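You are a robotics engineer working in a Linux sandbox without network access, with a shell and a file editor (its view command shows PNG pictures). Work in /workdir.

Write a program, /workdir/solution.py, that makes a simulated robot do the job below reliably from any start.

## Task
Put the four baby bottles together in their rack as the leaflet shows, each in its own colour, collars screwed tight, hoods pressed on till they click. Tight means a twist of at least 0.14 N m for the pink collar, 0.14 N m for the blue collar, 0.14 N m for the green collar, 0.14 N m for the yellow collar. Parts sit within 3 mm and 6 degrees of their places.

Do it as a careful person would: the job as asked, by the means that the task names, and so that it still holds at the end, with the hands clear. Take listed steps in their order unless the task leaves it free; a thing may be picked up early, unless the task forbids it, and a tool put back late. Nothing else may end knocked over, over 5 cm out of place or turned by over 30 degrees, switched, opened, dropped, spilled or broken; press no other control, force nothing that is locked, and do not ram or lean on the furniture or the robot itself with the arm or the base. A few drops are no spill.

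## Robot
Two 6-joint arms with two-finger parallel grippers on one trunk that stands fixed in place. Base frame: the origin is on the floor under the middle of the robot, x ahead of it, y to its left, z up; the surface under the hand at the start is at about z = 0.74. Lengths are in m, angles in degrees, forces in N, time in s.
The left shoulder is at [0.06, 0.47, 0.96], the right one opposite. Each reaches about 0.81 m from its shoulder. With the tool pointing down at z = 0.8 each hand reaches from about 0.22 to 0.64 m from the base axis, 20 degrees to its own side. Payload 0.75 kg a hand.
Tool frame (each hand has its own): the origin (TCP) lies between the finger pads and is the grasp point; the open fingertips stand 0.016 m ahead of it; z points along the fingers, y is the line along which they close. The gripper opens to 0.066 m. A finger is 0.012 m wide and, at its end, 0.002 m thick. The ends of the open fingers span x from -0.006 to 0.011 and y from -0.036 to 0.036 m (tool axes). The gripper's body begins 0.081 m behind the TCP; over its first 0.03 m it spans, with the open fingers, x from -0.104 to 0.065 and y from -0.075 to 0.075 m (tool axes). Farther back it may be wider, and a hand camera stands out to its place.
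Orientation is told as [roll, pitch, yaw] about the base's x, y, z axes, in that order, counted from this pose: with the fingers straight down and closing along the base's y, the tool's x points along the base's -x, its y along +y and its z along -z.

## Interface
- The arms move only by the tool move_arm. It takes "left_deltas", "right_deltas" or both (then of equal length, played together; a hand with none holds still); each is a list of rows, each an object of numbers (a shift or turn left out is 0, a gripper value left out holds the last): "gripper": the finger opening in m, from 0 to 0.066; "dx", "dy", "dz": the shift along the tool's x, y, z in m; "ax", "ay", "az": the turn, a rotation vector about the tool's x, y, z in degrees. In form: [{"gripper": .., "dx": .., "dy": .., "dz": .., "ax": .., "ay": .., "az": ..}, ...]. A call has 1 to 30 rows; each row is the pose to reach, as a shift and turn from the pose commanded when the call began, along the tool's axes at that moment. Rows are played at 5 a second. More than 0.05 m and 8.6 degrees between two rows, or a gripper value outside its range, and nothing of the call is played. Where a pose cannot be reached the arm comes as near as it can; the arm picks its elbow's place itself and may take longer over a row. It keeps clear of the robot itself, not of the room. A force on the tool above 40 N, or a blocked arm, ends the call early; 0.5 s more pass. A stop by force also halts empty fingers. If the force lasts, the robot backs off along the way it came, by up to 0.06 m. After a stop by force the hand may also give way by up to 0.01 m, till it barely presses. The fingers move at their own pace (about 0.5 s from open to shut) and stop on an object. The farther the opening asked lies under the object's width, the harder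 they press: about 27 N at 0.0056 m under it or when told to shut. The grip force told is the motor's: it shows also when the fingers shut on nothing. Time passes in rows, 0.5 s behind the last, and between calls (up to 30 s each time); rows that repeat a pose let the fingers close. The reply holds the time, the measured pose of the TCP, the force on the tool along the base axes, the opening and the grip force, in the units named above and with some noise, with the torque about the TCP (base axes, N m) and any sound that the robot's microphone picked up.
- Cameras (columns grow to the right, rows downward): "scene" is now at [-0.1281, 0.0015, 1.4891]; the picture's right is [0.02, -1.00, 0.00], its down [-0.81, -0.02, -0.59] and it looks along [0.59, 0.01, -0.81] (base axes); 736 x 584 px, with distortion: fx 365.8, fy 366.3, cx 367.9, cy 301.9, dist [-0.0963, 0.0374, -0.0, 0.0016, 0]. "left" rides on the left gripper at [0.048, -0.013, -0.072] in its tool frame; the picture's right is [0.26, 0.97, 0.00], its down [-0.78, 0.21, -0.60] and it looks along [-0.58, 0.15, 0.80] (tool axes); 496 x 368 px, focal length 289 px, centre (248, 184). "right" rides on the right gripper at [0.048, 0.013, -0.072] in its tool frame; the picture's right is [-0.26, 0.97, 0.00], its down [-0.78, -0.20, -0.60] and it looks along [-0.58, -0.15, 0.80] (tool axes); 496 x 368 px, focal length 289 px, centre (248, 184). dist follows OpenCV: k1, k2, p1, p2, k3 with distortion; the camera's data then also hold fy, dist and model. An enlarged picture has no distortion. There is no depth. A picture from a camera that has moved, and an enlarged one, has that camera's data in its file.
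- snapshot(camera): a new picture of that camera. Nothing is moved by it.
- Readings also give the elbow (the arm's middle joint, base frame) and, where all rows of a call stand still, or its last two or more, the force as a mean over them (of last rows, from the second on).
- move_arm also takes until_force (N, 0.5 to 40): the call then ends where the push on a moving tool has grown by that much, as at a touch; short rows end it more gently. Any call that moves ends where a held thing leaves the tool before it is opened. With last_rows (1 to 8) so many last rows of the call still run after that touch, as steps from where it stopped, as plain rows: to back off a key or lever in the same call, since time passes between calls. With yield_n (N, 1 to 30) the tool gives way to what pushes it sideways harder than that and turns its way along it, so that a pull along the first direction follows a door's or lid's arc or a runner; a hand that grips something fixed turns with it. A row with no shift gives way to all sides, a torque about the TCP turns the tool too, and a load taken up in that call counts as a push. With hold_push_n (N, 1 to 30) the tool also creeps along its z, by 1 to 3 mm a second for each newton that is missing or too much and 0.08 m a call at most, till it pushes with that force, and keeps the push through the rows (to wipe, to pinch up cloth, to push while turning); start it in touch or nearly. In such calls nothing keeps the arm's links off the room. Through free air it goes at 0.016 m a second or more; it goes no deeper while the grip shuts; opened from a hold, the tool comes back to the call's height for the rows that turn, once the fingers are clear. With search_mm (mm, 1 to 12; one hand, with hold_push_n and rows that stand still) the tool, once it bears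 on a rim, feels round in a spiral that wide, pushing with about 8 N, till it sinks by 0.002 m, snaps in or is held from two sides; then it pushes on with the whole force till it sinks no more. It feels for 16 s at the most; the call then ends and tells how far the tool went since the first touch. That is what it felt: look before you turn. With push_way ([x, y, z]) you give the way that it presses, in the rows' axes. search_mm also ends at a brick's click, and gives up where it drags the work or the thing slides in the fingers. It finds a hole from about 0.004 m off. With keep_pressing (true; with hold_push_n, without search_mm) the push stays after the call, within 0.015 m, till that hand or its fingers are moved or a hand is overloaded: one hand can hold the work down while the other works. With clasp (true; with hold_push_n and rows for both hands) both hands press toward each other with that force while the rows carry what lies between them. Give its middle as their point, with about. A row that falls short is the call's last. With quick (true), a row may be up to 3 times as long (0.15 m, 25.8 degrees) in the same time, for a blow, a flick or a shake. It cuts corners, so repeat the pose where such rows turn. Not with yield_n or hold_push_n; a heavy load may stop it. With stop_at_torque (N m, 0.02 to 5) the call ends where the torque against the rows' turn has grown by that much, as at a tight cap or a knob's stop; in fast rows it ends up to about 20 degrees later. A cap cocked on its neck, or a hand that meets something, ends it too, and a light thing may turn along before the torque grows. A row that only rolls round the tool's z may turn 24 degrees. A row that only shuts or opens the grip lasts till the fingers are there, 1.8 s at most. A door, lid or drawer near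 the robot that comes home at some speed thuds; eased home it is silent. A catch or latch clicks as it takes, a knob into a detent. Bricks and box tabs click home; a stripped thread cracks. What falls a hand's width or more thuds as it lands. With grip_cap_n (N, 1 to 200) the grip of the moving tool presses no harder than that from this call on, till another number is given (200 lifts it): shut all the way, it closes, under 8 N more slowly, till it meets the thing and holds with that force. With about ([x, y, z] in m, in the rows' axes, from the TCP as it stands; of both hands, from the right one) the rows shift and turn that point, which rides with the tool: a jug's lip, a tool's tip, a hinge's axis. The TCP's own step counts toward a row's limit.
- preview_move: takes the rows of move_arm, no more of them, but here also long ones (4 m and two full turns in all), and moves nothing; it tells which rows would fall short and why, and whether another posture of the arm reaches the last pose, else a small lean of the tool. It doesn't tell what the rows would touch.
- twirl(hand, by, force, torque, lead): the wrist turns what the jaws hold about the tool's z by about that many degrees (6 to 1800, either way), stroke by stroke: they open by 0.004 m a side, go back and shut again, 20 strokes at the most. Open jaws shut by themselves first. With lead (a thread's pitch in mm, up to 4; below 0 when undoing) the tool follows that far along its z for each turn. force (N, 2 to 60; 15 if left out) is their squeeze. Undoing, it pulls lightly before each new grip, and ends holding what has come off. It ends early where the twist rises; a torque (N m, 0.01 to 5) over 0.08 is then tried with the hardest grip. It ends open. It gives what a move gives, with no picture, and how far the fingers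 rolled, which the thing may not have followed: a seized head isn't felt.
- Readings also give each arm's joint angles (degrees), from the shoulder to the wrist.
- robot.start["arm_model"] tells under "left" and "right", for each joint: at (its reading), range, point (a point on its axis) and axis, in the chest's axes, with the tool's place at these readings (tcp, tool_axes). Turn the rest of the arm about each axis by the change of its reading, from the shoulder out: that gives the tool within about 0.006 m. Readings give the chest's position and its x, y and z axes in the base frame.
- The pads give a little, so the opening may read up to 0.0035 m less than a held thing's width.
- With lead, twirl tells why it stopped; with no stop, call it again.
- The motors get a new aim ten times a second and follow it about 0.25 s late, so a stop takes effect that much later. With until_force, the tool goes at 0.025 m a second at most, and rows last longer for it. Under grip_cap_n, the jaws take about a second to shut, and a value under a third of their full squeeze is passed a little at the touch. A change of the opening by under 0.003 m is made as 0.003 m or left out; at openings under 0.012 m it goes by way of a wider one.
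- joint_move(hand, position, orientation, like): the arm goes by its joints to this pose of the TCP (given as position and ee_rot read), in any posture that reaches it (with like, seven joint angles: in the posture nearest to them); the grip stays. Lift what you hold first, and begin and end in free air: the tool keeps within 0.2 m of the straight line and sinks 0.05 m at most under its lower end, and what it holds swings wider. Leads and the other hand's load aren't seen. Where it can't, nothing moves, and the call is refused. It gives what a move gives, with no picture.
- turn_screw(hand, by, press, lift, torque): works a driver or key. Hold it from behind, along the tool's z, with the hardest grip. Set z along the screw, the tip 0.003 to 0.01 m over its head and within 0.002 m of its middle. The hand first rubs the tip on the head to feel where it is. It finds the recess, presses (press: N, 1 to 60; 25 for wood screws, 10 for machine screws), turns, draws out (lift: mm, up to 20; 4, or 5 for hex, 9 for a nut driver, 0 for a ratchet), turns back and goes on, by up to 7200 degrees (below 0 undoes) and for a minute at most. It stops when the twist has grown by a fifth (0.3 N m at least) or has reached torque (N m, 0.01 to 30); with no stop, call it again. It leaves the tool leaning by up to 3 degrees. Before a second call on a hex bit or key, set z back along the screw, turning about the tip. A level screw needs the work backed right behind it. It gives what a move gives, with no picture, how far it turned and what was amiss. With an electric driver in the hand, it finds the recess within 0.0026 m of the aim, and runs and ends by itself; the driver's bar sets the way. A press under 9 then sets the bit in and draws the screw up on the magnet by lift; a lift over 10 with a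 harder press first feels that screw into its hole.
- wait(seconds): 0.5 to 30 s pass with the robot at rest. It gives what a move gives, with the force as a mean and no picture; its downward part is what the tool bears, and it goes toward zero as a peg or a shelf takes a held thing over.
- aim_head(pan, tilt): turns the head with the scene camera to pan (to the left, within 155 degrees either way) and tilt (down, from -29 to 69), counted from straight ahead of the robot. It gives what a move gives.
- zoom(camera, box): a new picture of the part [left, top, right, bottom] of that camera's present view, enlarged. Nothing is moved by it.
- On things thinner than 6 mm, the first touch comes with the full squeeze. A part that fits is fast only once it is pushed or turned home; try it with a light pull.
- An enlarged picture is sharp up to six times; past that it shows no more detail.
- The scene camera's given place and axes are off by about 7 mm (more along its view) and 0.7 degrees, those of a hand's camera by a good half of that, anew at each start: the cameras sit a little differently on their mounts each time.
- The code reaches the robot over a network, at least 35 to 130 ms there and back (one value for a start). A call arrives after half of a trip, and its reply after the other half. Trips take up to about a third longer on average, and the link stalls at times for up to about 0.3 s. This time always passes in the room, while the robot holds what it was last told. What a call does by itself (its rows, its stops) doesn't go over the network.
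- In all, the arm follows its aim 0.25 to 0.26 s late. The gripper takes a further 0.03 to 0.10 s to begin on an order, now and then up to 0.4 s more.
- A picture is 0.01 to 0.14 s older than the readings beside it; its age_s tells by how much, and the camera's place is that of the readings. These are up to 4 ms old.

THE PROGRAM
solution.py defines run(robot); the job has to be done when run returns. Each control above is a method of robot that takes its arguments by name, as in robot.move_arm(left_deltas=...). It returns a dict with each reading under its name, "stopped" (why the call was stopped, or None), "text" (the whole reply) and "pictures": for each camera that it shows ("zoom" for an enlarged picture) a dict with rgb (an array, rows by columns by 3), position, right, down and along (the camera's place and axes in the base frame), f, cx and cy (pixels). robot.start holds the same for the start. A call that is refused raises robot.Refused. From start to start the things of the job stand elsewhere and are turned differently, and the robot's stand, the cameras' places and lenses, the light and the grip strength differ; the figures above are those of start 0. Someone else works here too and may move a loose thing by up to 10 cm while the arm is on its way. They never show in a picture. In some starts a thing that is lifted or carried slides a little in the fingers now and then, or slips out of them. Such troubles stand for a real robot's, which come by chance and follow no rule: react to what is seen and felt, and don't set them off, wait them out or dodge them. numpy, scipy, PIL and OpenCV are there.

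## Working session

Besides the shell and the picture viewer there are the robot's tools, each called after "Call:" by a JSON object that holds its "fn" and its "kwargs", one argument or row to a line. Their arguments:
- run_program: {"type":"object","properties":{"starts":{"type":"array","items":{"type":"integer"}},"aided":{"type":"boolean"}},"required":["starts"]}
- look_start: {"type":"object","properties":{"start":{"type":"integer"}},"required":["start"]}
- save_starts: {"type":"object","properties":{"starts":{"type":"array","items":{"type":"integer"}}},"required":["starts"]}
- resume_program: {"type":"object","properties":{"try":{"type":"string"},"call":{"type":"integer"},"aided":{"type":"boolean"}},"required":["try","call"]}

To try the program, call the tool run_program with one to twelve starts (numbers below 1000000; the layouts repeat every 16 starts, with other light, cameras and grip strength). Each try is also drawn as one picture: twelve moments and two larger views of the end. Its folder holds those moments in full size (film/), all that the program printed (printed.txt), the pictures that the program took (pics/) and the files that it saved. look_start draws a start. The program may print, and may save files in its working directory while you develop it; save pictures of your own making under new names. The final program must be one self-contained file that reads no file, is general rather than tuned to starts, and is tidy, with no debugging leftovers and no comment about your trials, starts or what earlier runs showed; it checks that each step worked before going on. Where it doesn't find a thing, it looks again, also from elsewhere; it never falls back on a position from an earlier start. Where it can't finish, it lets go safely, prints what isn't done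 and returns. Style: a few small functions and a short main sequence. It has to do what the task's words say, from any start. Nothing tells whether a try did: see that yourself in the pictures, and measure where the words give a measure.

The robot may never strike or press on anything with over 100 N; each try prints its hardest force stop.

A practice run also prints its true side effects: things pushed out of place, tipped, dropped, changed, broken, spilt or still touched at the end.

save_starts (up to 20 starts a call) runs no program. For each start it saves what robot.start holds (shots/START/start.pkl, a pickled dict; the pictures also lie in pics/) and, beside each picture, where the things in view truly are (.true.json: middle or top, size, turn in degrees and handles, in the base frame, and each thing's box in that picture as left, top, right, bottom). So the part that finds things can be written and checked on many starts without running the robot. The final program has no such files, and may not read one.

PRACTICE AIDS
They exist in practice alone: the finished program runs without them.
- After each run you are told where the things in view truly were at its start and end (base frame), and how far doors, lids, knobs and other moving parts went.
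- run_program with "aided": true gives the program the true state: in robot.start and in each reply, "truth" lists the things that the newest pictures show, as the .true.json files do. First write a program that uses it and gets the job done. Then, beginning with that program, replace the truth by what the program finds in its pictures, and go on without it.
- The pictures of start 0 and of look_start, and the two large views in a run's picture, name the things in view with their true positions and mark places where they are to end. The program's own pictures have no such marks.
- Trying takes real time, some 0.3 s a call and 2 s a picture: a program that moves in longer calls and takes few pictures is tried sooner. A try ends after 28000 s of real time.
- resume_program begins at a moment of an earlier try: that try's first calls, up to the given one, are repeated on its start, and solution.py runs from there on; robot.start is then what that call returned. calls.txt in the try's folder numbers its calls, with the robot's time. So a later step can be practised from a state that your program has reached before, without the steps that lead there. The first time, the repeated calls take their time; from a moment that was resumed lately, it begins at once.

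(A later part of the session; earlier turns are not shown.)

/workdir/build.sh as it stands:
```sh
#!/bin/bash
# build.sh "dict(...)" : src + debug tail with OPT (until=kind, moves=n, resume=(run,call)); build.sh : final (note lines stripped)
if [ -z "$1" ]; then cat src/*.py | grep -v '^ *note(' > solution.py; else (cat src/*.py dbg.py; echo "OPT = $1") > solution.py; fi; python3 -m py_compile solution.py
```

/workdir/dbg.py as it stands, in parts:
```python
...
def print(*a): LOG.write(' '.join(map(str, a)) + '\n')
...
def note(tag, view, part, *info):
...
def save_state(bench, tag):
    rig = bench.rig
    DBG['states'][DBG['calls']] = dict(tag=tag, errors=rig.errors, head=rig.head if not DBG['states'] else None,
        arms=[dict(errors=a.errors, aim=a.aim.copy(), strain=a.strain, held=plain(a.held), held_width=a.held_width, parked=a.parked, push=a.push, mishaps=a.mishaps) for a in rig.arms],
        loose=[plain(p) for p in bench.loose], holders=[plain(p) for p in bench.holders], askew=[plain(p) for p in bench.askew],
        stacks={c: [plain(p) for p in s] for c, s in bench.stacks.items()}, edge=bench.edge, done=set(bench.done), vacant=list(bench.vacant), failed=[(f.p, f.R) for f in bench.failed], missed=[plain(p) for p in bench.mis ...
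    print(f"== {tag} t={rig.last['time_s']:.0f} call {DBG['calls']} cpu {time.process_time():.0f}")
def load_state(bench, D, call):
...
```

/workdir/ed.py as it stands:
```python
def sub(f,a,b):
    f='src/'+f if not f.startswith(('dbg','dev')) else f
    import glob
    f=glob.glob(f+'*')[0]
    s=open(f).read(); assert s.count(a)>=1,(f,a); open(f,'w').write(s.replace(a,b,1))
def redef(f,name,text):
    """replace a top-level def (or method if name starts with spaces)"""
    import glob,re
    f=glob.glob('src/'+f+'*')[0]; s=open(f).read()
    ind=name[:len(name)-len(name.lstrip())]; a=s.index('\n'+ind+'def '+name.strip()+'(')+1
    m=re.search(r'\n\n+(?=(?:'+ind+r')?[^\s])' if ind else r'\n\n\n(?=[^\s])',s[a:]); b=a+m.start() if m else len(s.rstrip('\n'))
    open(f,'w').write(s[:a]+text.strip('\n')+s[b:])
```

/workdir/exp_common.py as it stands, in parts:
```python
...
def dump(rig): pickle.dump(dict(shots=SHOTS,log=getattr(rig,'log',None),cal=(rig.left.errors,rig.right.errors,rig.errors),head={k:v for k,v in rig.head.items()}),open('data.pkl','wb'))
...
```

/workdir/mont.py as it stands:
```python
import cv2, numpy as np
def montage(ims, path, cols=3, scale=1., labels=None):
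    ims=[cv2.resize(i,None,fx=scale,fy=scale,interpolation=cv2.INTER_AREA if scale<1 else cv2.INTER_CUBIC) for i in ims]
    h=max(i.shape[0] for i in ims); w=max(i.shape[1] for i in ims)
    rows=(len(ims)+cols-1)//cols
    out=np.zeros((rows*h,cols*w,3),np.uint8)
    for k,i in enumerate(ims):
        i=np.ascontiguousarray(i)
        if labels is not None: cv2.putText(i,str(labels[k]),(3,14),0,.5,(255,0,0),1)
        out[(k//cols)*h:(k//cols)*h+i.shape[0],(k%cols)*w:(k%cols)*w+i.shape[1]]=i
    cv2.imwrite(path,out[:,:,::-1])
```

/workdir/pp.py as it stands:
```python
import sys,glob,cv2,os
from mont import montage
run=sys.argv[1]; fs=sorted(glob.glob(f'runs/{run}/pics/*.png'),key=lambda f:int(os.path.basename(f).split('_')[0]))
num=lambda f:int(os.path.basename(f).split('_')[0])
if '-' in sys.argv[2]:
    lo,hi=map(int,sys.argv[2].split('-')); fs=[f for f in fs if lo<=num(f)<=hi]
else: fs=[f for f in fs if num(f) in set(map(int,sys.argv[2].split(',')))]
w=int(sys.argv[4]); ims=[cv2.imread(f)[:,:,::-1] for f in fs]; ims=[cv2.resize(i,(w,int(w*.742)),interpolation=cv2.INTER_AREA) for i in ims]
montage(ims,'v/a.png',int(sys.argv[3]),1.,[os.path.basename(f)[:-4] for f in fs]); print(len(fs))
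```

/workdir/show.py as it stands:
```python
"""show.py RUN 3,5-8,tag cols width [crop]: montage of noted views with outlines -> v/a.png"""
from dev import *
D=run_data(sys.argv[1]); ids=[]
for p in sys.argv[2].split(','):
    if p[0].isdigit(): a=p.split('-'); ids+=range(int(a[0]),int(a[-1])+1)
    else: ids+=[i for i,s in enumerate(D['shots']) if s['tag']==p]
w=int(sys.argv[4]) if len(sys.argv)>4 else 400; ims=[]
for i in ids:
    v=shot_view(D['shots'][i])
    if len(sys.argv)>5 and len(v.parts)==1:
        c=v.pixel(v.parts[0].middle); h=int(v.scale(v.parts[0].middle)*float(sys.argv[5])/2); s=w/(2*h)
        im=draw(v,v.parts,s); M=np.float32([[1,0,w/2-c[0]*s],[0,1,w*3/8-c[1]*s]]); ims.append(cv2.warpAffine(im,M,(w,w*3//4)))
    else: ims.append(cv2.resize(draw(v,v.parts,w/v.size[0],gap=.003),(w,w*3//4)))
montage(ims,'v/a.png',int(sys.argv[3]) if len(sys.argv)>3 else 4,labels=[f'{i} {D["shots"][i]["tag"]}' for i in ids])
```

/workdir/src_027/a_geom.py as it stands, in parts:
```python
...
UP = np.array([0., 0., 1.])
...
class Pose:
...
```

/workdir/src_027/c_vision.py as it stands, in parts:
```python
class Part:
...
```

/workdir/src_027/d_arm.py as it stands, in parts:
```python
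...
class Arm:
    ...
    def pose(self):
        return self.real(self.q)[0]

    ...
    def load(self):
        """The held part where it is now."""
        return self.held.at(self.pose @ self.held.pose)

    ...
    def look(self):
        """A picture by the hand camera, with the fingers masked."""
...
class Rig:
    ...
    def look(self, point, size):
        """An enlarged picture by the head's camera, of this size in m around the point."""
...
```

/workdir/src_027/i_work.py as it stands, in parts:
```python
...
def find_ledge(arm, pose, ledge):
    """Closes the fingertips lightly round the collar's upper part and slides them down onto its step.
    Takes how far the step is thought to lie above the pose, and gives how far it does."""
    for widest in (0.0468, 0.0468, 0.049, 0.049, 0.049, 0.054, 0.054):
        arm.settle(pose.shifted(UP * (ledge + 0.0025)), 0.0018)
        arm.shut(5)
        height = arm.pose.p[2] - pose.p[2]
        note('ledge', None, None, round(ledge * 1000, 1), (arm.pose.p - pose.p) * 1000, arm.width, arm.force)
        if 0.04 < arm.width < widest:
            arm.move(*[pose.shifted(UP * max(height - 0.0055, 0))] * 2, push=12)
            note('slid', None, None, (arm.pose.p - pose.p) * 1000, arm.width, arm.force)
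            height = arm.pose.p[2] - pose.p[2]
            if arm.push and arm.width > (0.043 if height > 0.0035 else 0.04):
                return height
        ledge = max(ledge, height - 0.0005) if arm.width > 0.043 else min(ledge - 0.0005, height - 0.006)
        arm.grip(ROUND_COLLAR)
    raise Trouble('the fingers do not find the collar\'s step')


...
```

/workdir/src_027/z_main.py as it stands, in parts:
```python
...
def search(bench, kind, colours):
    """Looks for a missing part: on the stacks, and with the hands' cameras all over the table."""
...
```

View /workdir/v/a.png

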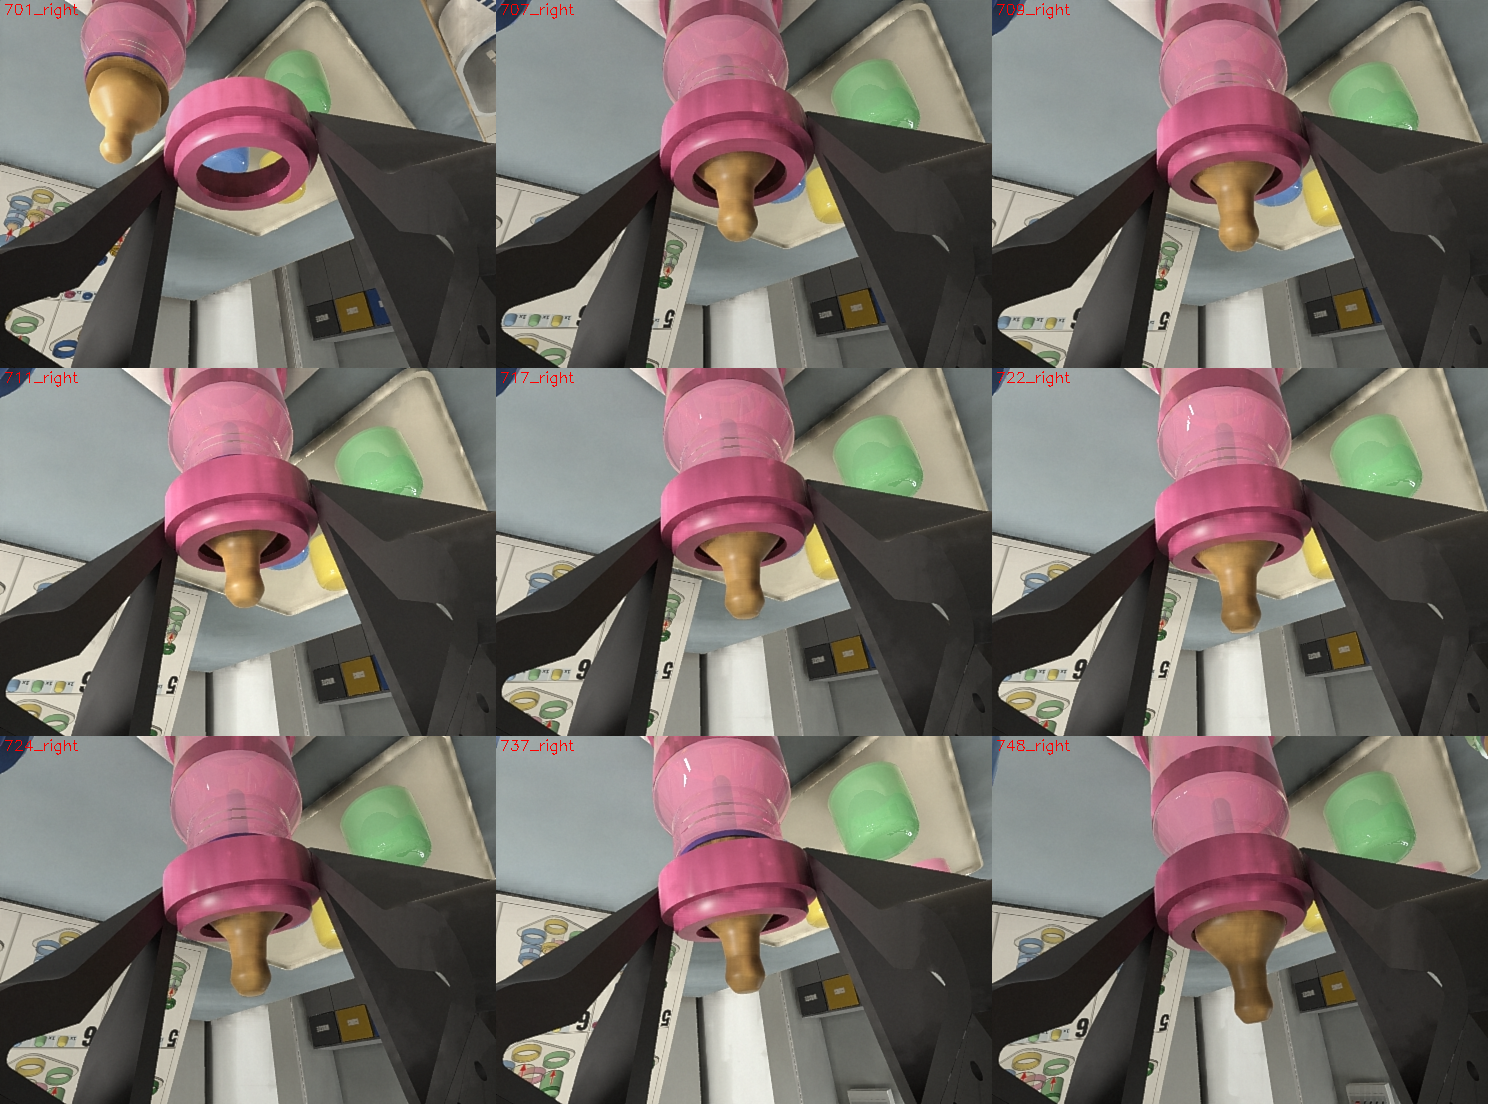

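```bash
cd /workdir && ls runs/028_start213/pics | grep png | sort -n | awk -F_ '$1>640 && $1<1120' | sed 's/.png//;s/_right/r/;s/_left/l/;s/_zoom/z/' | tr '\n' ' '
```

```text
737r 741r 748r 752r 761r 763r 766r 771r 775l 829r 833r 840r 844r 854r 856r 859r 865r 869l 948z 949z 950z 953l 956l 960l 966l 970l 973r 975r 978r 994z 995z 996z 998l 1002r 1004r 1008l 1017z 1018z 1019z 1021l 1025l 1029l 1033l 1036r 1038r 1041r 1055z 1056z 1057z 1059l 1062r 1064r 1067r 1080l 1089z 1090z 1091z 1093l 1095l 1100l 1105l 1109l 1112r 1114r 1117r 
```

View /workdir/runs/028_start213/film.png

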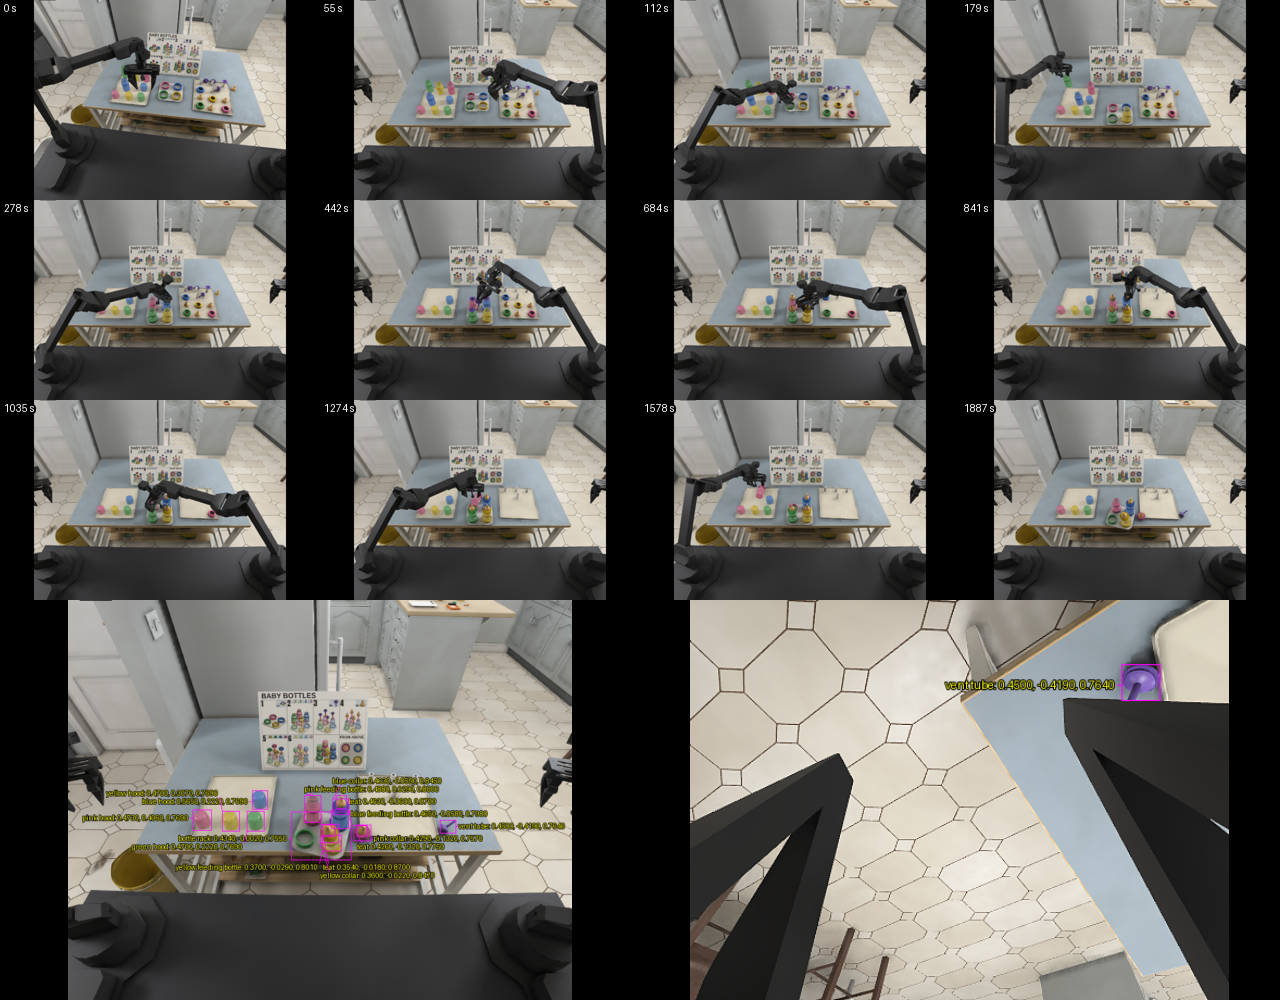

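```bash
cd /workdir && python3 pp.py 028_start213 844,859,865,869,948,953 3 496; awk '$2>1130 && $2<1290 {printf "%s %s %s; ", $1,$2,substr($4,1,2)}' runs/028_start213/calls.txt | sed 's/ mo//g'
```

```text
6
753 1130.5; 754 1131.5; 755 1132.6; 756 1133.4; 757 1140.1; 758 1142.2; 759 1143.0; 760 1143.8; 761 1146.4; 762 1147.8; 763 1148.7; 764 1150.9; 765 1153.2; 766 1154.4; 767 1155.5; 768 1156.3; 769 1157.8; 770 1161.9; 771 1166.1; 772 1166.3 sn; 773 1169.5; 774 1170.3; 775 1172.5; 776 1172.6 sn; 777 1173.5; 778 1174.6; 779 1175.5; 780 1177.0; 781 1178.1; 782 1179.5; 783 1179.7 sn; 784 1182.3; 785 1184.4; 786 1187.7; 787 1187.9 sn; 788 1191.2; 789 1192.0; 790 1192.8; 791 1195.1; 792 1196.0; 793 1196.8; 794 1197.6; 795 1198.5; 796 1199.5; 797 1199.7 sn; 798 1202.1; 799 1202.2 sn; 800 1204.7; 801 1205.8; 802 1205.9 sn; 803 1208.6; 804 1209.6; 805 1210.9; 806 1212.3; 807 1212.5 sn; 808 1213.7; 809 1218.0; 810 1221.9; 811 1222.0 sn; 812 1223.8; 813 1226.4; 814 1227.3; 815 1228.1; 816 1230.2; 817 1232.1; 818 1233.3; 819 1234.3; 820 1235.2; 821 1236.1; 822 1238.0; 823 1239.0; 824 1239.9; 825 1240.7; 826 1242.2; 827 1243.2; 828 1244.0; 829 1244.9; 830 1245.7; 831 1247.7; 832 1249.2; 833 1250.1; 834 1250.9; 835 1252.9; 836 1253.9; 837 1254.8; 838 1255.6; 839 1256.5; 840 1258.4; 841 1259.8; 842 1261.2; 843 1263.5; 844 1265.7; 845 1266.9; 846 1268.0; 847 1268.8; 848 1272.9; 849 1273.7; 850 1274.6; 851 1279.0; 852 1280.2; 853 1281.1; 854 1282.0; 855 1282.9; 856 1283.7; 857 1288.0; 858 1289.2; 
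```

View /workdir/v/a.png

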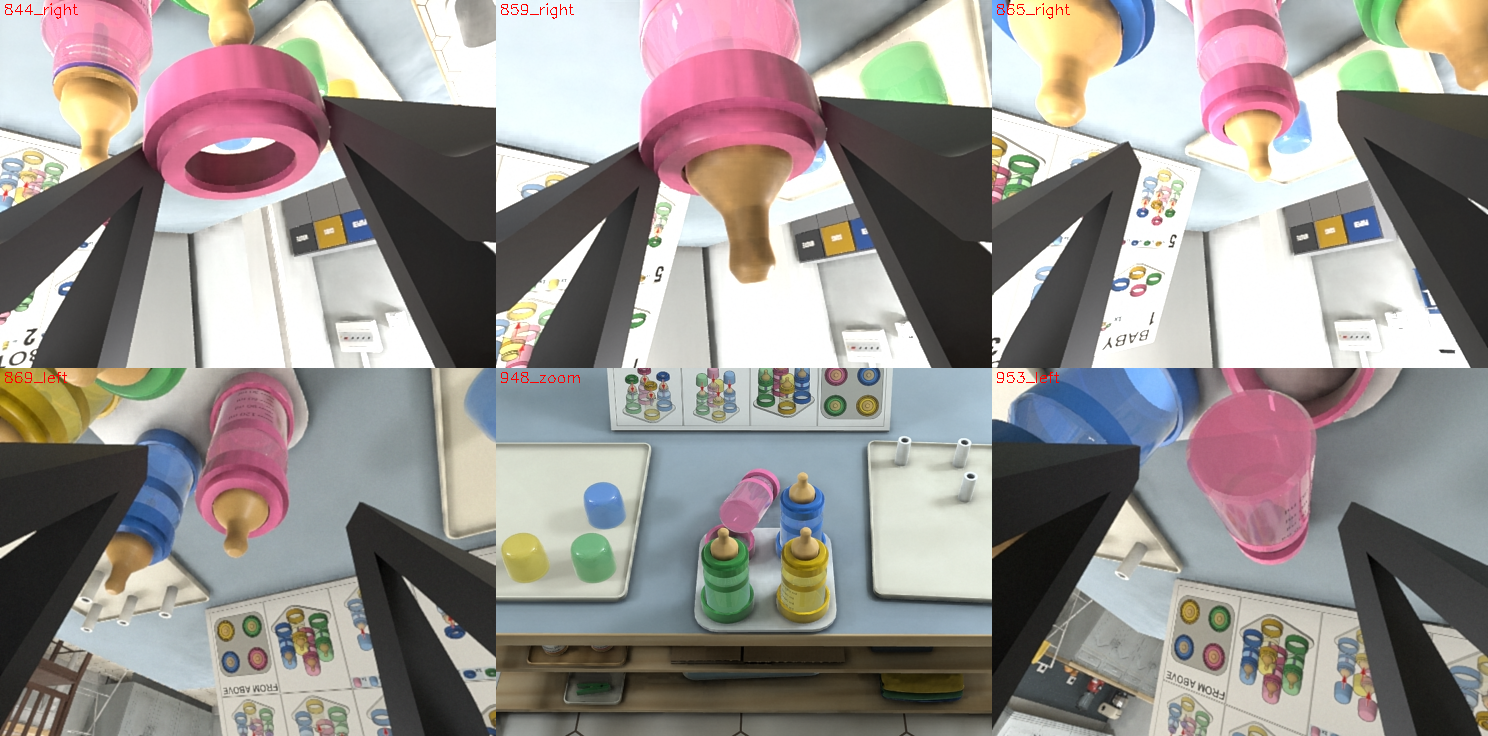

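```bash
cd /workdir && python3 - <<'E'
from ed import *
sub('i_', "note('ledge', None, None,", "note('ledge', arm.look(), Part('collar', None, Pose(pose.p - UP * 0.03)),")
sub('i_', "note('slid', None, None,", "note('slid', arm.look(), Part('collar', None, Pose(pose.p - UP * 0.03)),")
E
sed -i 's/cpu {time.process_time():.0f}")/cpu {time.process_time():.0f} mem {__import__('"'"'resource'"'"').getrusage(0).ru_maxrss \/\/ 1024}")/' dbg.py; grep -n "cpu" dbg.py; ./build.sh "dict()"
```

```text
47:    print(f"== {tag} t={rig.last['time_s']:.0f} call {DBG['calls']} cpu {time.process_time():.0f} mem {__import__('resource').getrusage(0).ru_maxrss // 1024}")
```

Call:
{"fn": "run_program", "kwargs": {
  "starts": [211,213,212,208],
  "aided": true
}}

```text
start 211: the program ran to its end; ended at 1373 s after 1008 calls; force stops 0; side effects: none; picture: runs/029_start211/film.png
truly, at the start (base frame, m): bottle rack middle [0.479, 0.006, 0.754], turned -84.0 degrees; pink feeding bottle middle [0.564, 0.169, 0.793], turned -120.0 degrees; vent tube middle [0.506, -0.402, 0.772], turned -162.0 degrees; teat middle [0.357, -0.323, 0.765], turned -90.0 degrees; blue feeding bottle middle [0.479, 0.355, 0.793], turned -123.0 degrees; vent tube middle [0.573, -0.24, 0.782], turned -90.0 degrees; teat middle [0.429, -0.24, 0.765], turned -90.0 degrees; green feeding bottle middle [0.565, 0.339, 0.793], turned -70.0 degrees; vent tube middle [0.626, -0.302, 0.768], turned -76.0 degrees; teat middle [0.363, -0.481, 0.761], turned -107.0 degrees; yellow feeding bottle middle [0.564, 0.254, 0.793], turned -45.0 degrees; vent tube middle [0.501, -0.323, 0.782], turned -90.0 degrees; teat middle [0.485, -0.485, 0.761], turned 135.0 degrees; pink collar middle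 [0.413, -0.395, 0.753], turned -11.0 degrees; pink hood middle [0.375, 0.34, 0.769], turned -90.0 degrees; blue collar middle [0.501, -0.24, 0.753], turned -90.0 degrees
truly, at the end (base frame, m): bottle rack middle [0.355, -0.003, 0.754], turned -90.0 degrees; pink feeding bottle middle [0.4, 0.042, 0.798], turned 171.0 degrees; blue feeding bottle middle [0.401, -0.048, 0.798], turned 140.0 degrees; green feeding bottle middle [0.31, 0.041, 0.798], turned 51.0 degrees; yellow feeding bottle middle [0.31, -0.049, 0.798], turned 76.0 degrees; pink collar middle [0.4, 0.042, 0.845], turned -133.0 degrees; pink hood middle [0.4, 0.042, 0.874], turned -121.0 degrees; blue collar middle [0.401, -0.048, 0.845], turned 38.0 degrees; blue hood middle [0.401, -0.048, 0.874], turned -119.0 degrees; green collar middle [0.31, 0.041, 0.845], turned -60.0 degrees; green hood middle [0.31, 0.041, 0.874], turned -90.0 degrees; yellow collar middle [0.31, -0.049, 0.845], turned -88.0 degrees; yellow hood middle [0.31, -0.049, 0.874], turned 67.0 degrees; teat tray middle [0.465, -0.322, 0.765], turned -90.0 degrees

start 213: the program ran to its end; ended at 2864 s after 1734 calls; force stops 0; side effects: none; picture: runs/029_start213/film.png
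truly, at the start (base frame, m): bottle rack middle [0.563, 0.028, 0.754], turned -91.0 degrees; pink feeding bottle middle [0.66, 0.222, 0.793], turned -120.0 degrees; vent tube middle [0.668, -0.352, 0.782], turned -93.0 degrees; teat middle [0.448, -0.242, 0.765], turned -50.0 degrees; blue feeding bottle middle [0.549, 0.349, 0.793], turned 170.0 degrees; vent tube middle [0.709, -0.224, 0.757], turned 132.0 degrees; teat middle [0.533, -0.179, 0.765], turned -93.0 degrees; green feeding bottle middle [0.686, 0.394, 0.793], turned 92.0 degrees; vent tube middle [0.71, -0.283, 0.756], turned -91.0 degrees; teat middle [0.524, -0.344, 0.765], turned -93.0 degrees; yellow feeding bottle middle [0.66, 0.307, 0.793], turned -45.0 degrees; vent tube middle [0.62, -0.3, 0.756], turned -91.0 degrees; teat middle [0.653, -0.432, 0.761], turned -48.0 degrees; pink collar middle [0.452, -0.34, 0.753], turned -93.0 degrees; pink hood middle [0.473, 0.406, 0.769], turned -104.0 degrees; blue collar middle [0.605, -0.183, 0.753], turned -93.0 degrees
truly, at the end (base frame, m): bottle rack middle [0.458, 0.025, 0.754], turned -81.0 degrees; pink feeding bottle middle [0.496, 0.075, 0.798], turned -114.0 degrees; teat middle [0.406, 0.063, 0.87], turned 19.0 degrees; blue feeding bottle middle [0.464, -0.008, 0.79], turned 12.0 degrees; teat middle [0.407, -0.031, 0.872], turned -174.0 degrees; green feeding bottle middle [0.407, 0.062, 0.798], turned 59.0 degrees; yellow feeding bottle middle [0.416, -0.028, 0.8], turned -178.0 degrees; teat middle [0.497, 0.076, 0.87], turned -93.0 degrees; pink collar middle [0.452, -0.34, 0.753], turned -93.0 degrees; pink hood middle [0.473, 0.406, 0.769], turned -104.0 degrees; blue collar middle [0.452, 0.036, 0.775], turned 13.0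 degrees; blue hood middle [0.565, 0.222, 0.769], turned -90.0 degrees; green collar middle [0.461, -0.175, 0.753], turned -93.0 degrees; green hood middle [0.47, 0.222, 0.769], turned -90.0 degrees; yellow collar middle [0.411, -0.03, 0.847], turned 5.0 degrees; yellow hood middle [0.47, 0.307, 0.769], turned -90.0 degrees

start 212: the program ran to its end; ended at 1496 s after 1098 calls; force stops 1, the hardest at 43 N; side effects: none; picture: runs/029_start212/film.png
truly, at the start (base frame, m): bottle rack middle [0.441, 0.097, 0.754], turned -87.0 degrees; pink feeding bottle middle [0.56, 0.272, 0.793], turned -120.0 degrees; vent tube middle [0.544, -0.352, 0.755], turned 173.0 degrees; teat middle [0.357, -0.223, 0.765], turned -90.0 degrees; blue feeding bottle middle [0.464, 0.396, 0.793], turned -75.0 degrees; vent tube middle [0.573, -0.14, 0.782], turned -90.0 degrees; teat middle [0.429, -0.14, 0.765], turned -90.0 degrees; green feeding bottle middle [0.56, 0.442, 0.793], turned -70.0 degrees; vent tube middle [0.591, -0.254, 0.772], turned 150.0 degrees; teat middle [0.44, -0.382, 0.761], turned 55.0 degrees; yellow feeding bottle middle [0.56, 0.357, 0.793], turned -45.0 degrees; vent tube middle [0.501, -0.223, 0.782], turned -90.0 degrees; teat middle [0.501, -0.306, 0.765], turned -90.0 degrees; pink collar middle [0.348, -0.324, 0.753], turned 171.0 degrees; pink hood middle [0.37, 0.442, 0.769], turned -90.0 degrees; blue collar middle [0.501, -0.14, 0.753], turned -90.0 degrees
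truly, at the end (base frame, m): bottle rack middle [0.358, 0.01, 0.754], turned -89.0 degrees; pink feeding bottle middle [0.401, 0.055, 0.798], turned 13.0 degrees; blue feeding bottle middle [0.404, -0.035, 0.798], turned -140.0 degrees; green feeding bottle middle [0.311, 0.054, 0.798], turned -172.0 degrees; yellow feeding bottle middle [0.313, -0.036, 0.798], turned -168.0 degrees; pink collar middle [0.401, 0.055, 0.845], turned -129.0 degrees; pink hood middle [0.401, 0.055, 0.874], turned -135.0 degrees; blue collar middle [0.404, -0.035, 0.845], turned 70.0 degrees; blue hood middle [0.404, -0.035, 0.874], turned -130.0 degrees; green collar middle [0.311, 0.054, 0.845], turned 19.0 degrees; green hood middle [0.311, 0.054, 0.874], turned -125.0 degrees; yellow collar middle [0.313, -0.036, 0.845], turned 63.0 degrees; yellow hood middle [0.313, -0.036, 0.874], turned -149.0 degrees; bottle tray middle [0.465, 0.357, 0.745], turned -90.0 degrees

start 208: the program ran to its end; ended at 1340 s after 972 calls; force stops 0; side effects: none; picture: runs/029_start208/film.png
truly, at the start (base frame, m): bottle rack middle [0.469, 0.14, 0.754], turned -74.0 degrees; pink feeding bottle middle [0.567, 0.327, 0.793], turned -119.0 degrees; vent tube middle [0.495, -0.335, 0.768], turned 104.0 degrees; teat middle [0.351, -0.168, 0.765], turned -90.0 degrees; blue feeding bottle middle [0.477, 0.453, 0.793], turned -73.0 degrees; vent tube middle [0.567, -0.084, 0.782], turned -90.0 degrees; teat middle [0.423, -0.085, 0.765], turned -90.0 degrees; green feeding bottle middle [0.565, 0.497, 0.793], turned -69.0 degrees; vent tube middle [0.619, -0.17, 0.768], turned -5.0 degrees; teat middle [0.424, -0.251, 0.765], turned -90.0 degrees; yellow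 feeding bottle middle [0.566, 0.412, 0.793], turned -44.0 degrees; vent tube middle [0.495, -0.167, 0.782], turned -90.0 degrees; teat middle [0.579, -0.336, 0.761], turned -127.0 degrees; pink collar middle [0.35, -0.267, 0.753], turned -36.0 degrees; pink hood middle [0.354, 0.495, 0.769], turned -179.0 degrees; blue collar middle [0.495, -0.084, 0.753], turned -90.0 degrees
truly, at the end (base frame, m): bottle rack middle [0.351, 0.067, 0.754], turned -90.0 degrees; pink feeding bottle middle [0.396, 0.111, 0.798], turned 108.0 degrees; blue feeding bottle middle [0.395, 0.021, 0.798], turned -159.0 degrees; green feeding bottle middle [0.306, 0.111, 0.798], turned -153.0 degrees; yellow feeding bottle middle [0.305, 0.021, 0.798], turned -122.0 degrees; pink collar middle [0.396, 0.111, 0.845], turned 56.0 degrees; pink hood middle [0.396, 0.111, 0.874], turned 136.0 degrees; blue collar middle [0.395, 0.021, 0.845], turned 63.0 degrees; blue hood middle [0.395, 0.021, 0.874], turned -134.0 degrees; green collar middle [0.306, 0.111, 0.845], turned 101.0 degrees; green hood middle [0.306, 0.111, 0.874], turned -120.0 degrees; yellow collar middle [0.305, 0.021, 0.845], turned 73.0 degrees; yellow hood middle [0.305, 0.021, 0.874], turned -156.0 degrees; bottle tray middle [0.471, 0.41, 0.745], turned -89.0 degrees
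```

```bash
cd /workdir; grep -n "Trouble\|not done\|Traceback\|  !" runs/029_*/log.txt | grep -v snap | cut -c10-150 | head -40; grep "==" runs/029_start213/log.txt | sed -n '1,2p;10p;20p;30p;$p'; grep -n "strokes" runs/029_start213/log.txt
```

```text
start208/log.txt:95:Trouble: the pink bottle is not where it was.
start208/log.txt:321:   ! move_arm [] stopped in row 1 (left hand): the held thing left the tool; the commanded pose is now the measured one
start212/log.txt:100:   ! move_arm [] stopped in row 5 (left hand): the held thing left the tool; the commanded pose is now the measured one
start212/log.txt:102:Trouble: the pink bottle slipped out.
start212/log.txt:401:   ! move_arm [] stopped in row 3 (left hand): the force on the tool passed its limit at 43 N (the readings are from aft
start212/log.txt:554:Trouble: the hood does not sit on the blue stack.
start213/log.txt:161:Trouble: the vent does not sit on the yellow stack.
start213/log.txt:220:Trouble: the teat is no longer there.
start213/log.txt:390:Trouble: the fingers do not find the collar's step.
start213/log.txt:410:Trouble: no bottle is to be seen.
start213/log.txt:419:Trouble: the blue bottle is not where it was.
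start213/log.txt:434:Trouble: the blue bottle is not where it was.
start213/log.txt:449:Trouble: the blue bottle is not where it was.
start213/log.txt:463:Trouble: there is no way to take the blue bottle.
start213/log.txt:477:Trouble: there is no way to take the blue bottle.
start213/log.txt:491:Trouble: there is no way to take the blue bottle.
start213/log.txt:512:Trouble: the blue bottle is no longer there.
start213/log.txt:526:Trouble: there is no way to take the blue bottle.
start213/log.txt:540:Trouble: there is no way to take the blue bottle.
start213/log.txt:554:Trouble: there is no way to take the blue bottle.
start213/log.txt:573:Trouble: the blue bottle is not where it was.
start213/log.txt:587:Trouble: there is no way to take the blue bottle.
start213/log.txt:598:Trouble: the blue bottle is not where it was.
start213/log.txt:621:Trouble: the fingers do not get hold of the blue bottle.
start213/log.txt:640:Trouble: the blue bottle is not where it was.
start213/log.txt:655:Trouble: the blue bottle is not where it was.
start213/log.txt:670:Trouble: the blue bottle is not where it was.
start213/log.txt:685:Trouble: the blue bottle is not where it was.
start213/log.txt:701:Trouble: no bottle is to be seen.
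start213/log.txt:716:Trouble: the blue bottle is not where it was.
start213/log.txt:731:Trouble: the blue bottle is not where it was.
start213/log.txt:746:Trouble: the blue bottle is not where it was.
start213/log.txt:761:Trouble: the blue bottle is not where it was.
start213/log.txt:776:Trouble: the blue bottle is not where it was.
start213/log.txt:791:Trouble: the blue bottle is not where it was.
start213/log.txt:806:Trouble: the blue bottle is not where it was.
start213/log.txt:821:Trouble: the blue bottle is not where it was.
start213/log.txt:836:Trouble: the blue bottle is not where it was.
start213/log.txt:850:Trouble: there is no way to take the blue bottle.
start213/log.txt:865:Trouble: the blue bottle is not where it was.
== rack t=86 call 56 cpu 22 mem 328
== bottle t=117 call 77 cpu 27 mem 328
== vent t=412 call 307 cpu 51 mem 362
== collar t=725 call 540 cpu 95 mem 614
== bottle t=1314 call 921 cpu 177 mem 614
== bottle t=2850 call 1724 cpu 515 mem 614
298:729s c543  strokes yellow collar right 0 240 
348:876s c643  strokes blue collar right 15 80 
```

```bash
cd /workdir && sed -n 296,392p runs/029_start213/log.txt | grep -v "track\|refine" | cut -c1-170; grep "==" runs/029_start213/log.txt | head -20 | awk '{printf "%s:%s ", $2, $NF}'
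```

```text
728s c542 #146 locate yellow collar 0.96 [-0.068 -0.387 0.092] 
729s c543  strokes yellow collar right 0 240 
738s c548 #147 ledge None collar 0.5 [0.9 -0.6 3.6] 0.0452 [-5.1 -6.7 -0.1] 
740s c550 #148 slid None collar [0.307 0.530 0.520] 0.0452 [5.0 6.3 22.2] 
743s c552  turn  0 12 [-0.005 0.341 0.973] 0.03 [-0.236 0.147 -0.029] [-1.1 1.3 15.9] 0.0444 12 
746s c553  turn  8 12 [-0.779 0.401 1.047] 0.05 [-0.168 0.208 -0.051] [-0.8 0.5 17.2] 0.0444 12 
748s c554  turn  16 12 [-0.730 0.817 0.961] 0.06 [0.025 0.063 -0.055] [-3.6 -2.3 16.1] 0.0444 12 
750s c555  turn  24 12 [-1.191 0.588 1.250] 0.06 [-0.159 -0.063 -0.062] [5.0 6.8 8.5] 0.0444 12 
752s c556  turn  32 12 [-1.6 0.5 1.3] -0.02 [0.090 0.015 0.017] [7.6 9.8 9.2] 0.0444 12 
755s c557  turn  40 12 [-1.221 0.109 1.280] 0.09 [-0.131 0.088 -0.092] [4.2 4.4 8.7] 0.0444 12 
758s c561 #149 stroke yellow collar 240 4.1 0 
770s c567 #150 ledge None collar 0.5 [1.261 -0.629 -0.194] 0.051 [1.9 -0.4 1.2] 
774s c572 #151 ledge None collar 0.5 [-0.2 -1.1 1.4] 0.0441 [5.7 5.6 1.3] 
776s c574 #152 slid None collar [-0.155 -0.798 0.504] 0.0441 [6.0 5.4 21.1] 
780s c576  turn  0 12 [-0.536 -1.236 1.184] 0.06 [-0.066 0.094 -0.063] [-2.5 -3.1 15.1] 0.0435 12 
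782s c577  turn  8 12 [-0.621 -0.732 0.981] 0.03 [-0.075 0.294 -0.027] [-1.9 -1.7 16.7] 0.0435 12 
784s c578  turn  16 12 [0.1 0.9 1.3] 0.07 [0.138 0.377 -0.070] [-0.3 -1.0 20.2] 0.0435 12 
787s c579  turn  24 12 [-1.082 -0.137 1.217] 0.06 [-0.012 -0.030 -0.062] [7.5 9.3 9.9] 0.0435 12 
789s c580  turn  32 12 [-1.193 -0.492 1.134] 0.07 [0.071 0.031 -0.075] [3.8 4.3 9.4] 0.0435 12 
791s c581  turn  40 12 [-0.9 0.2 1.4] 0.08 [-0.059 0.123 -0.079] [5.9 7.9 8.6] 0.0435 12 
794s c585 #153 stroke yellow collar 480 1.6 0 
807s c591 #154 ledge None collar 0.5 [0.8 -0.7 2.7] 0.0438 [3.9 4.5 -0.4] 
809s c593 #155 slid None collar [0.454 -0.243 0.751] 0.0441 [5.2 6.2 21.8] 
812s c595  turn  0 27 [-0.665 -0.982 0.745] 0.11 [0.318 0.237 -0.106] [-5.8 -7.3 26.6] 0.0435 27 
815s c596  turn  8 27 [-0.7 -1.4 0.5] 0.23 [0.013 0.215 -0.227] [-0.6 0.0 27.6] 0.0435 27 
818s c597  turn  16 27 [-1.257 -1.280 0.377] 0.25 [0.090 0.089 -0.253] [-2.5 -3.6 27.8] 0.0435 27 
820s c598  turn  24 27 [-2.9 -1.2 0.7] 0.32 [-0.232 -0.250 -0.317] [-1.8 0.0 17.5] 0.0435 27 
823s c602 #156 stroke yellow collar 640 0.7 0.22 
== collar t=823 call 602 cpu 97 mem 614
831s c605 #157 examine blue collar (0 0.745 0.87 1.00) [-3.2 0.3 1.9]  | T d=[2.7 -3.5 1.4] tilt 0
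831s c605  plan blue collar right 2.1 20 0.0528 20 
835s c609 #158 last blue collar 0.94 [-0.370 -0.335 0.542] 0.0661  | T d=[2.3 -3.9 1.9] tilt 0
839s c614  at  [0.340 0.206 0.721] [-6.7 -3.1 1.7] 
842s c616  shut  0.0522 [0.035 0.709 0.782] 
842s c617 #159 hold blue collar 0.88 [-0.062 0.104 -0.226] 0.91 [-0.231 0.143 -0.092] [0.002 0.505 0.000] 0.0522  | T d=[3.1 -4.8 1.5] tilt 0
848s c621 #160 hold blue collar 0.91 [-0.452 -0.184 0.719] 0.86 [-0.513 -0.143 0.793] [-0.303 -0.220 0.000] 0.0522  | T d=[1.3 -4.6 0.7] tilt 0
848s c621 #161 locate teat 0.94 [-0.458 -0.126 0.138]  | T d=[1.7 -3.3 0.3] tilt 0
858s c628  above  [-1.4 0.5 12.6] 
859s c630 #162 down blue collar 0.007 [1.5 -1.3 7.9] 7.9 [0.076 -0.042] [0.7 1.2 2.5]  | T d=[1.2 -4.6 0.8] tilt 0
862s c632 #163 down blue collar 0.003 [1.3 0.5 5.6] 5.6 [-0.167 -0.250] [2.0 0.7 3.6]  | T d=[2.0 -3.8 1.4] tilt 0
866s c635 #164 down blue collar 0 [-0.242 0.282 0.876] 0.9 [-0.065 0.308] [-1.6 -1.7 7.6]  | T d=[1.5 -4.1 0.8] tilt 1
872s c640 #165 seat blue collar 0.83 0.93 [0.615 -0.888 -0.203] 0.6  | T d=[2.3 -4.2 -0.3] tilt 0
== collar t=872 call 640 cpu 109 mem 614
874s c642 #166 locate blue collar 0.88 [0.420 0.129 -0.019]  | T d=[2.2 -4.0 0.3] tilt 0
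876s c643  strokes blue collar right 15 80 
883s c648 #167 ledge None collar 0.5 [-0.5 -0.4 4.7] 0.0438 [-2.1 0.5 0.3]  | T d=[3.4 -1.9 1.6] tilt 1
885s c650 #168 slid None collar [0.635 0.640 0.638] 0.0441 [3.9 1.2 18.8]  | T d=[1.4 -2.9 1.6] tilt 0
888s c652  turn  0 12 [-1.186 0.174 0.916] 0.03 [-0.003 -0.239 -0.028] [1.8 0.2 7.9] 0.0435 12 
890s c653  turn  8 12 [-0.718 0.943 0.710] 0.09 [0.063 -0.062 -0.108] [-7.8 -8.6 14.6] 0.0435 12 
893s c657 #169 stroke blue collar 80 5.3 0  | T d=[2.2 -5.0 0.4] tilt 0
903s c662 #170 ledge None collar 0.6 [0.1 2.3 6.5] 0.027 [4.1 3.4 3.4]  | T d=[2.4 -1.9 1.7] tilt 0
909s c668 #171 ledge None collar 0.1 [0.8 0.6 3.6] 0.0449 [-8.5 -7.1 0.9]  | T d=[2.4 -1.9 0.7] tilt 0
910s c670 #172 slid None collar [0.313 -0.592 0.428] 0.0452 [3.5 4.3 22.1]  | T d=[2.4 -0.9 1.7] tilt 1
914s c672  turn  0 12 [-0.368 -1.077 1.022] 0.04 [0.052 0.156 -0.052] [8.5 7.7 9.3] 0.0444 12 
916s c673  turn  8 12 [-0.203 -0.248 0.803] 0.05 [-0.007 -0.068 -0.053] [-7.8 -7.3 16.3] 0.0444 12 
919s c677 #173 stroke blue collar 160 4.5 0  | T d=[2.2 -5.0 0.5] tilt 0
930s c684 #174 ledge None collar 0.4 [0.6 -0.8 2.3] 0.0452 [8.1 7.2 1.6]  | T d=[1.4 -1.9 0.8] tilt 0
931s c686 #175 slid None collar [0.281 -0.812 0.582] 0.0452 [-6.0 -5.8 15.7]  | T d=[2.4 -1.9 1.8] tilt 0
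935s c688  turn  0 12 [-1.5 -1.1 0.9] 0.02 [0.031 0.184 -0.024] [9.3 7.8 10.3] 0.0444 12 
937s c689  turn  8 12 [-1.4 0.4 0.9] 0.08 [-0.035 -0.017 -0.075] [-7.5 -7.4 14.5] 0.0444 12 
940s c693 #176 stroke blue collar 240 3.7 0  | T d=[2.2 -5.0 -0.4] tilt 0
951s c702 #177 ledge None collar 0.6 [-0.607 -0.300 -0.299] 0.0508 [-5.5 -5.9 0.0]  | T d=[3.4 -2.9 -0.1] tilt 0
960s c708 #178 ledge None collar 0.6 [0.8 1.7 6.9] 0.0345 [1.7 2.8 1.2]  | T d=[-2.6 -1.9 0.9] tilt 3
966s c713 #179 ledge None collar 0.1 [1.6 1.1 3.3] 0.0438 [9.0 7.2 2.8]  | T d=[1.4 -2.9 0.9] tilt 1
968s c715 #180 slid None collar [-0.075 0.381 0.606] 0.0441 [-6.9 -4.5 16.2]  | T d=[2.4 -1.9 1.9] tilt 0
972s c717  turn  0 12 [-0.096 0.648 0.741] 0.02 [0.030 0.170 -0.025] [6.3 7.3 9.8] 0.0435 12 
974s c718  turn  8 12 [0.694 1.266 0.811] 0.04 [0.014 -0.057 -0.046] [-8.1 -8.6 16.1] 0.0435 12 
977s c722 #181 stroke blue collar 320 2.7 0  | T d=[-0.8 -8.0 -0.3] tilt 0
987s c729 #182 ledge None collar 0.6 [0.7 -0.2 1.3] 0.0452 [9.1 7.6 3.5]  | T d=[1.4 -5.9 1.1] tilt 1
988s c731 #183 slid None collar [1.219 -0.992 0.645] 0.0452 [10.0 7.7 20.9]  | T d=[0.4 -4.9 2.1] tilt 0
992s c733  turn  0 12 [-1.4 -0.6 1.1] 0.06 [0.021 0.067 -0.072] [6.9 7.4 10.4] 0.0444 12 
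994s c734  turn  8 12 [-2.2 2.3 0.7] 0.08 [-0.055 -0.018 -0.071] [-7.8 -6.3 15.5] 0.0444 12 
998s c738 #184 stroke blue collar 400 1.8 0  | T d=[-0.8 -8.0 -0.2] tilt 0
1005s c743 #185 ledge None collar 0.6 [-0.2 -0.4 2.5] 0.0452 [-0.100 -0.500 0.100]  | T d=[2.4 -5.9 1.2] tilt 1
1007s c745 #186 slid None collar [1.7 -1.0 0.7] 0.0452 [6.3 4.6 17.9]  | T d=[0.4 -4.9 1.2] tilt 0
1011s c747  turn  0 12 [-1.8 -1.1 1.0] 0.03 [-0.001 0.144 -0.029] [6.9 7.7 9.4] 0.0444 12 
1013s c748  turn  8 12 [-2.2 2.5 0.8] 0.06 [-0.011 -0.027 -0.061] [-7.6 -6.9 14.0] 0.0444 12 
1016s c752 #187 stroke blue collar 480 1 0  | T d=[-0.8 -8.0 -0.1] tilt 0
1024s c757 #188 ledge None collar 0.7 [0.7 -1.9 -0.6] 0.051 [-4.1 -3.6 -0.5]  | T d=[1.4 -4.9 1.3] tilt 1
1028s c761 #189 ledge None collar 0.7 [1.0 -1.4 5.6] 0.0415 [2.0 1.0 2.2]  | T d=[1.4 -6.9 1.3] tilt 1
1029s c763 #190 slid None collar [0.1 -1.3 5.1] 0.0415 [0.2 -2.7 19.5]  | T d=[2.4 -6.9 1.3] tilt 2
1036s c770 #191 ledge None collar -0.9 [1.6 0.2 -0.1] 0.0513 [1.200 0.700 -0.500]  | T d=[1.4 -6.9 -16.7] tilt 13
1042s c776 #192 ledge None collar -0.3 [0.9 1.6 4.3] 0.0522 [7.9 8.1 4.4]  | T d=[1.4 -10.9 -16.7] tilt 15
1048s c782 #193 ledge None collar 4 [-1.3 -0.1 5.9] 0.0522 [-0.900 -0.200 -0.200]  | T d=[3.4 -8.9 -15.7] tilt 14
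1055s c787 #194 ledge None collar 5.7 [0.2 0.7 10.3] 0 [-0.500 -1.000 -0.200] 
1062s c792 #195 ledge None collar 4.9 [1.1 1.3 7.2] 0 [8.2 6.5 1.0] 
Trouble: the fingers do not find the collar's step.
1072s c801  gone blue collar 
rack:328 bottle:328 bottle:356 bottle:356 bottle:356 vent:356 vent:356 vent:362 vent:362 vent:362 vent:362 teat:362 teat:362 teat:395 teat:395 teat:395 teat:398 collar:398 collar:398 collar:614 
```

```bash
cd /workdir && python3 show.py 029_start213 189,190,191,192 4 380 && cat > t60.py <<'E'
import glob,re,pickle,numpy as np
rows=[]
for f in sorted(glob.glob('runs/02[5-9]_*/log.txt')+glob.glob('runs/03*/log.txt')):
    try: D=pickle.load(open(f[:-7]+'data.pkl','rb'))
    except Exception: continue
    cur=None
    for l in open(f):
        if ' strokes ' in l:
            w=l.split(); cur=dict(run=f[5:-8],side=w[-3],tilt=int(w[-2]),arc=int(w[-1]),e=[],w=[],q=[]); rows.append(cur)
        m=re.search(r'ledge (?:None collar)? *(\S+) \[(.*?)\] (\S+)',l)
        if m and cur: cur['e'].append(float(m[2].split()[2])-float(m[1])-2.5); cur['w'].append(float(m[3]))
        m=re.search(r'#(\d+) stroke ',l)
        if m and cur: cur['q'].append(D['shots'][int(m[1])]['q'][2])
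rows=[r for r in rows if r['q']]
pickle.dump(rows,open('ledge.pkl','wb'))
for lo,hi in((0,17),(17,20),(20,23),(23,26),(26,30),(30,35),(35,45),(45,99)):
    R=[r for r in rows if lo<=np.median(r['q'])<hi]
    if R:
        e=np.concatenate([r['e'] for r in R]); w=np.concatenate([r['w'] for r in R])
        print(lo,hi,len(R),'n',len(e),'mean %.1f sd %.1f bad %.2f'%(e.mean(),e.std(),np.mean((w<.042)|(w>.0468))))
for r in rows:
    if r['tilt']>=10: print(r['run'],r['side'],r['tilt'],r['arc'],'q2 %.1f'%np.median(r['q']),'n',len(r['e']),'mean %.1f sd %.1f'%(np.mean(r['e']),np.std(r['e'])),'bad',sum(not .042<w<.0468 for w in r['w']))
E
python3 t60.py
```

```text
35 45 18 n 138 mean 0.3 sd 2.4 bad 0.28
45 99 72 n 254 mean 0.1 sd 1.4 bad 0.12
026_start37 right 15 80 q2 36.5 n 9 mean 1.5 sd 1.7 bad 2
026_start37 left 15 80 q2 45.0 n 9 mean 0.0 sd 1.1 bad 0
026_start42 left 15 100 q2 43.1 n 10 mean 0.2 sd 3.2 bad 4
026_start43 right 20 80 q2 45.0 n 10 mean 1.1 sd 1.9 bad 3
026_start43 left 10 120 q2 38.6 n 8 mean 0.7 sd 2.3 bad 3
026_start44 right 15 80 q2 42.3 n 12 mean 0.2 sd 4.0 bad 5
026_start44 left 15 100 q2 40.6 n 6 mean 0.6 sd 1.3 bad 0
027_start53 right 20 100 q2 42.6 n 6 mean -0.7 sd 0.9 bad 0
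027_start53 left 15 80 q2 43.7 n 7 mean -0.1 sd 0.7 bad 0
029_start213 right 15 80 q2 37.8 n 16 mean 0.3 sd 2.2 bad 10
```

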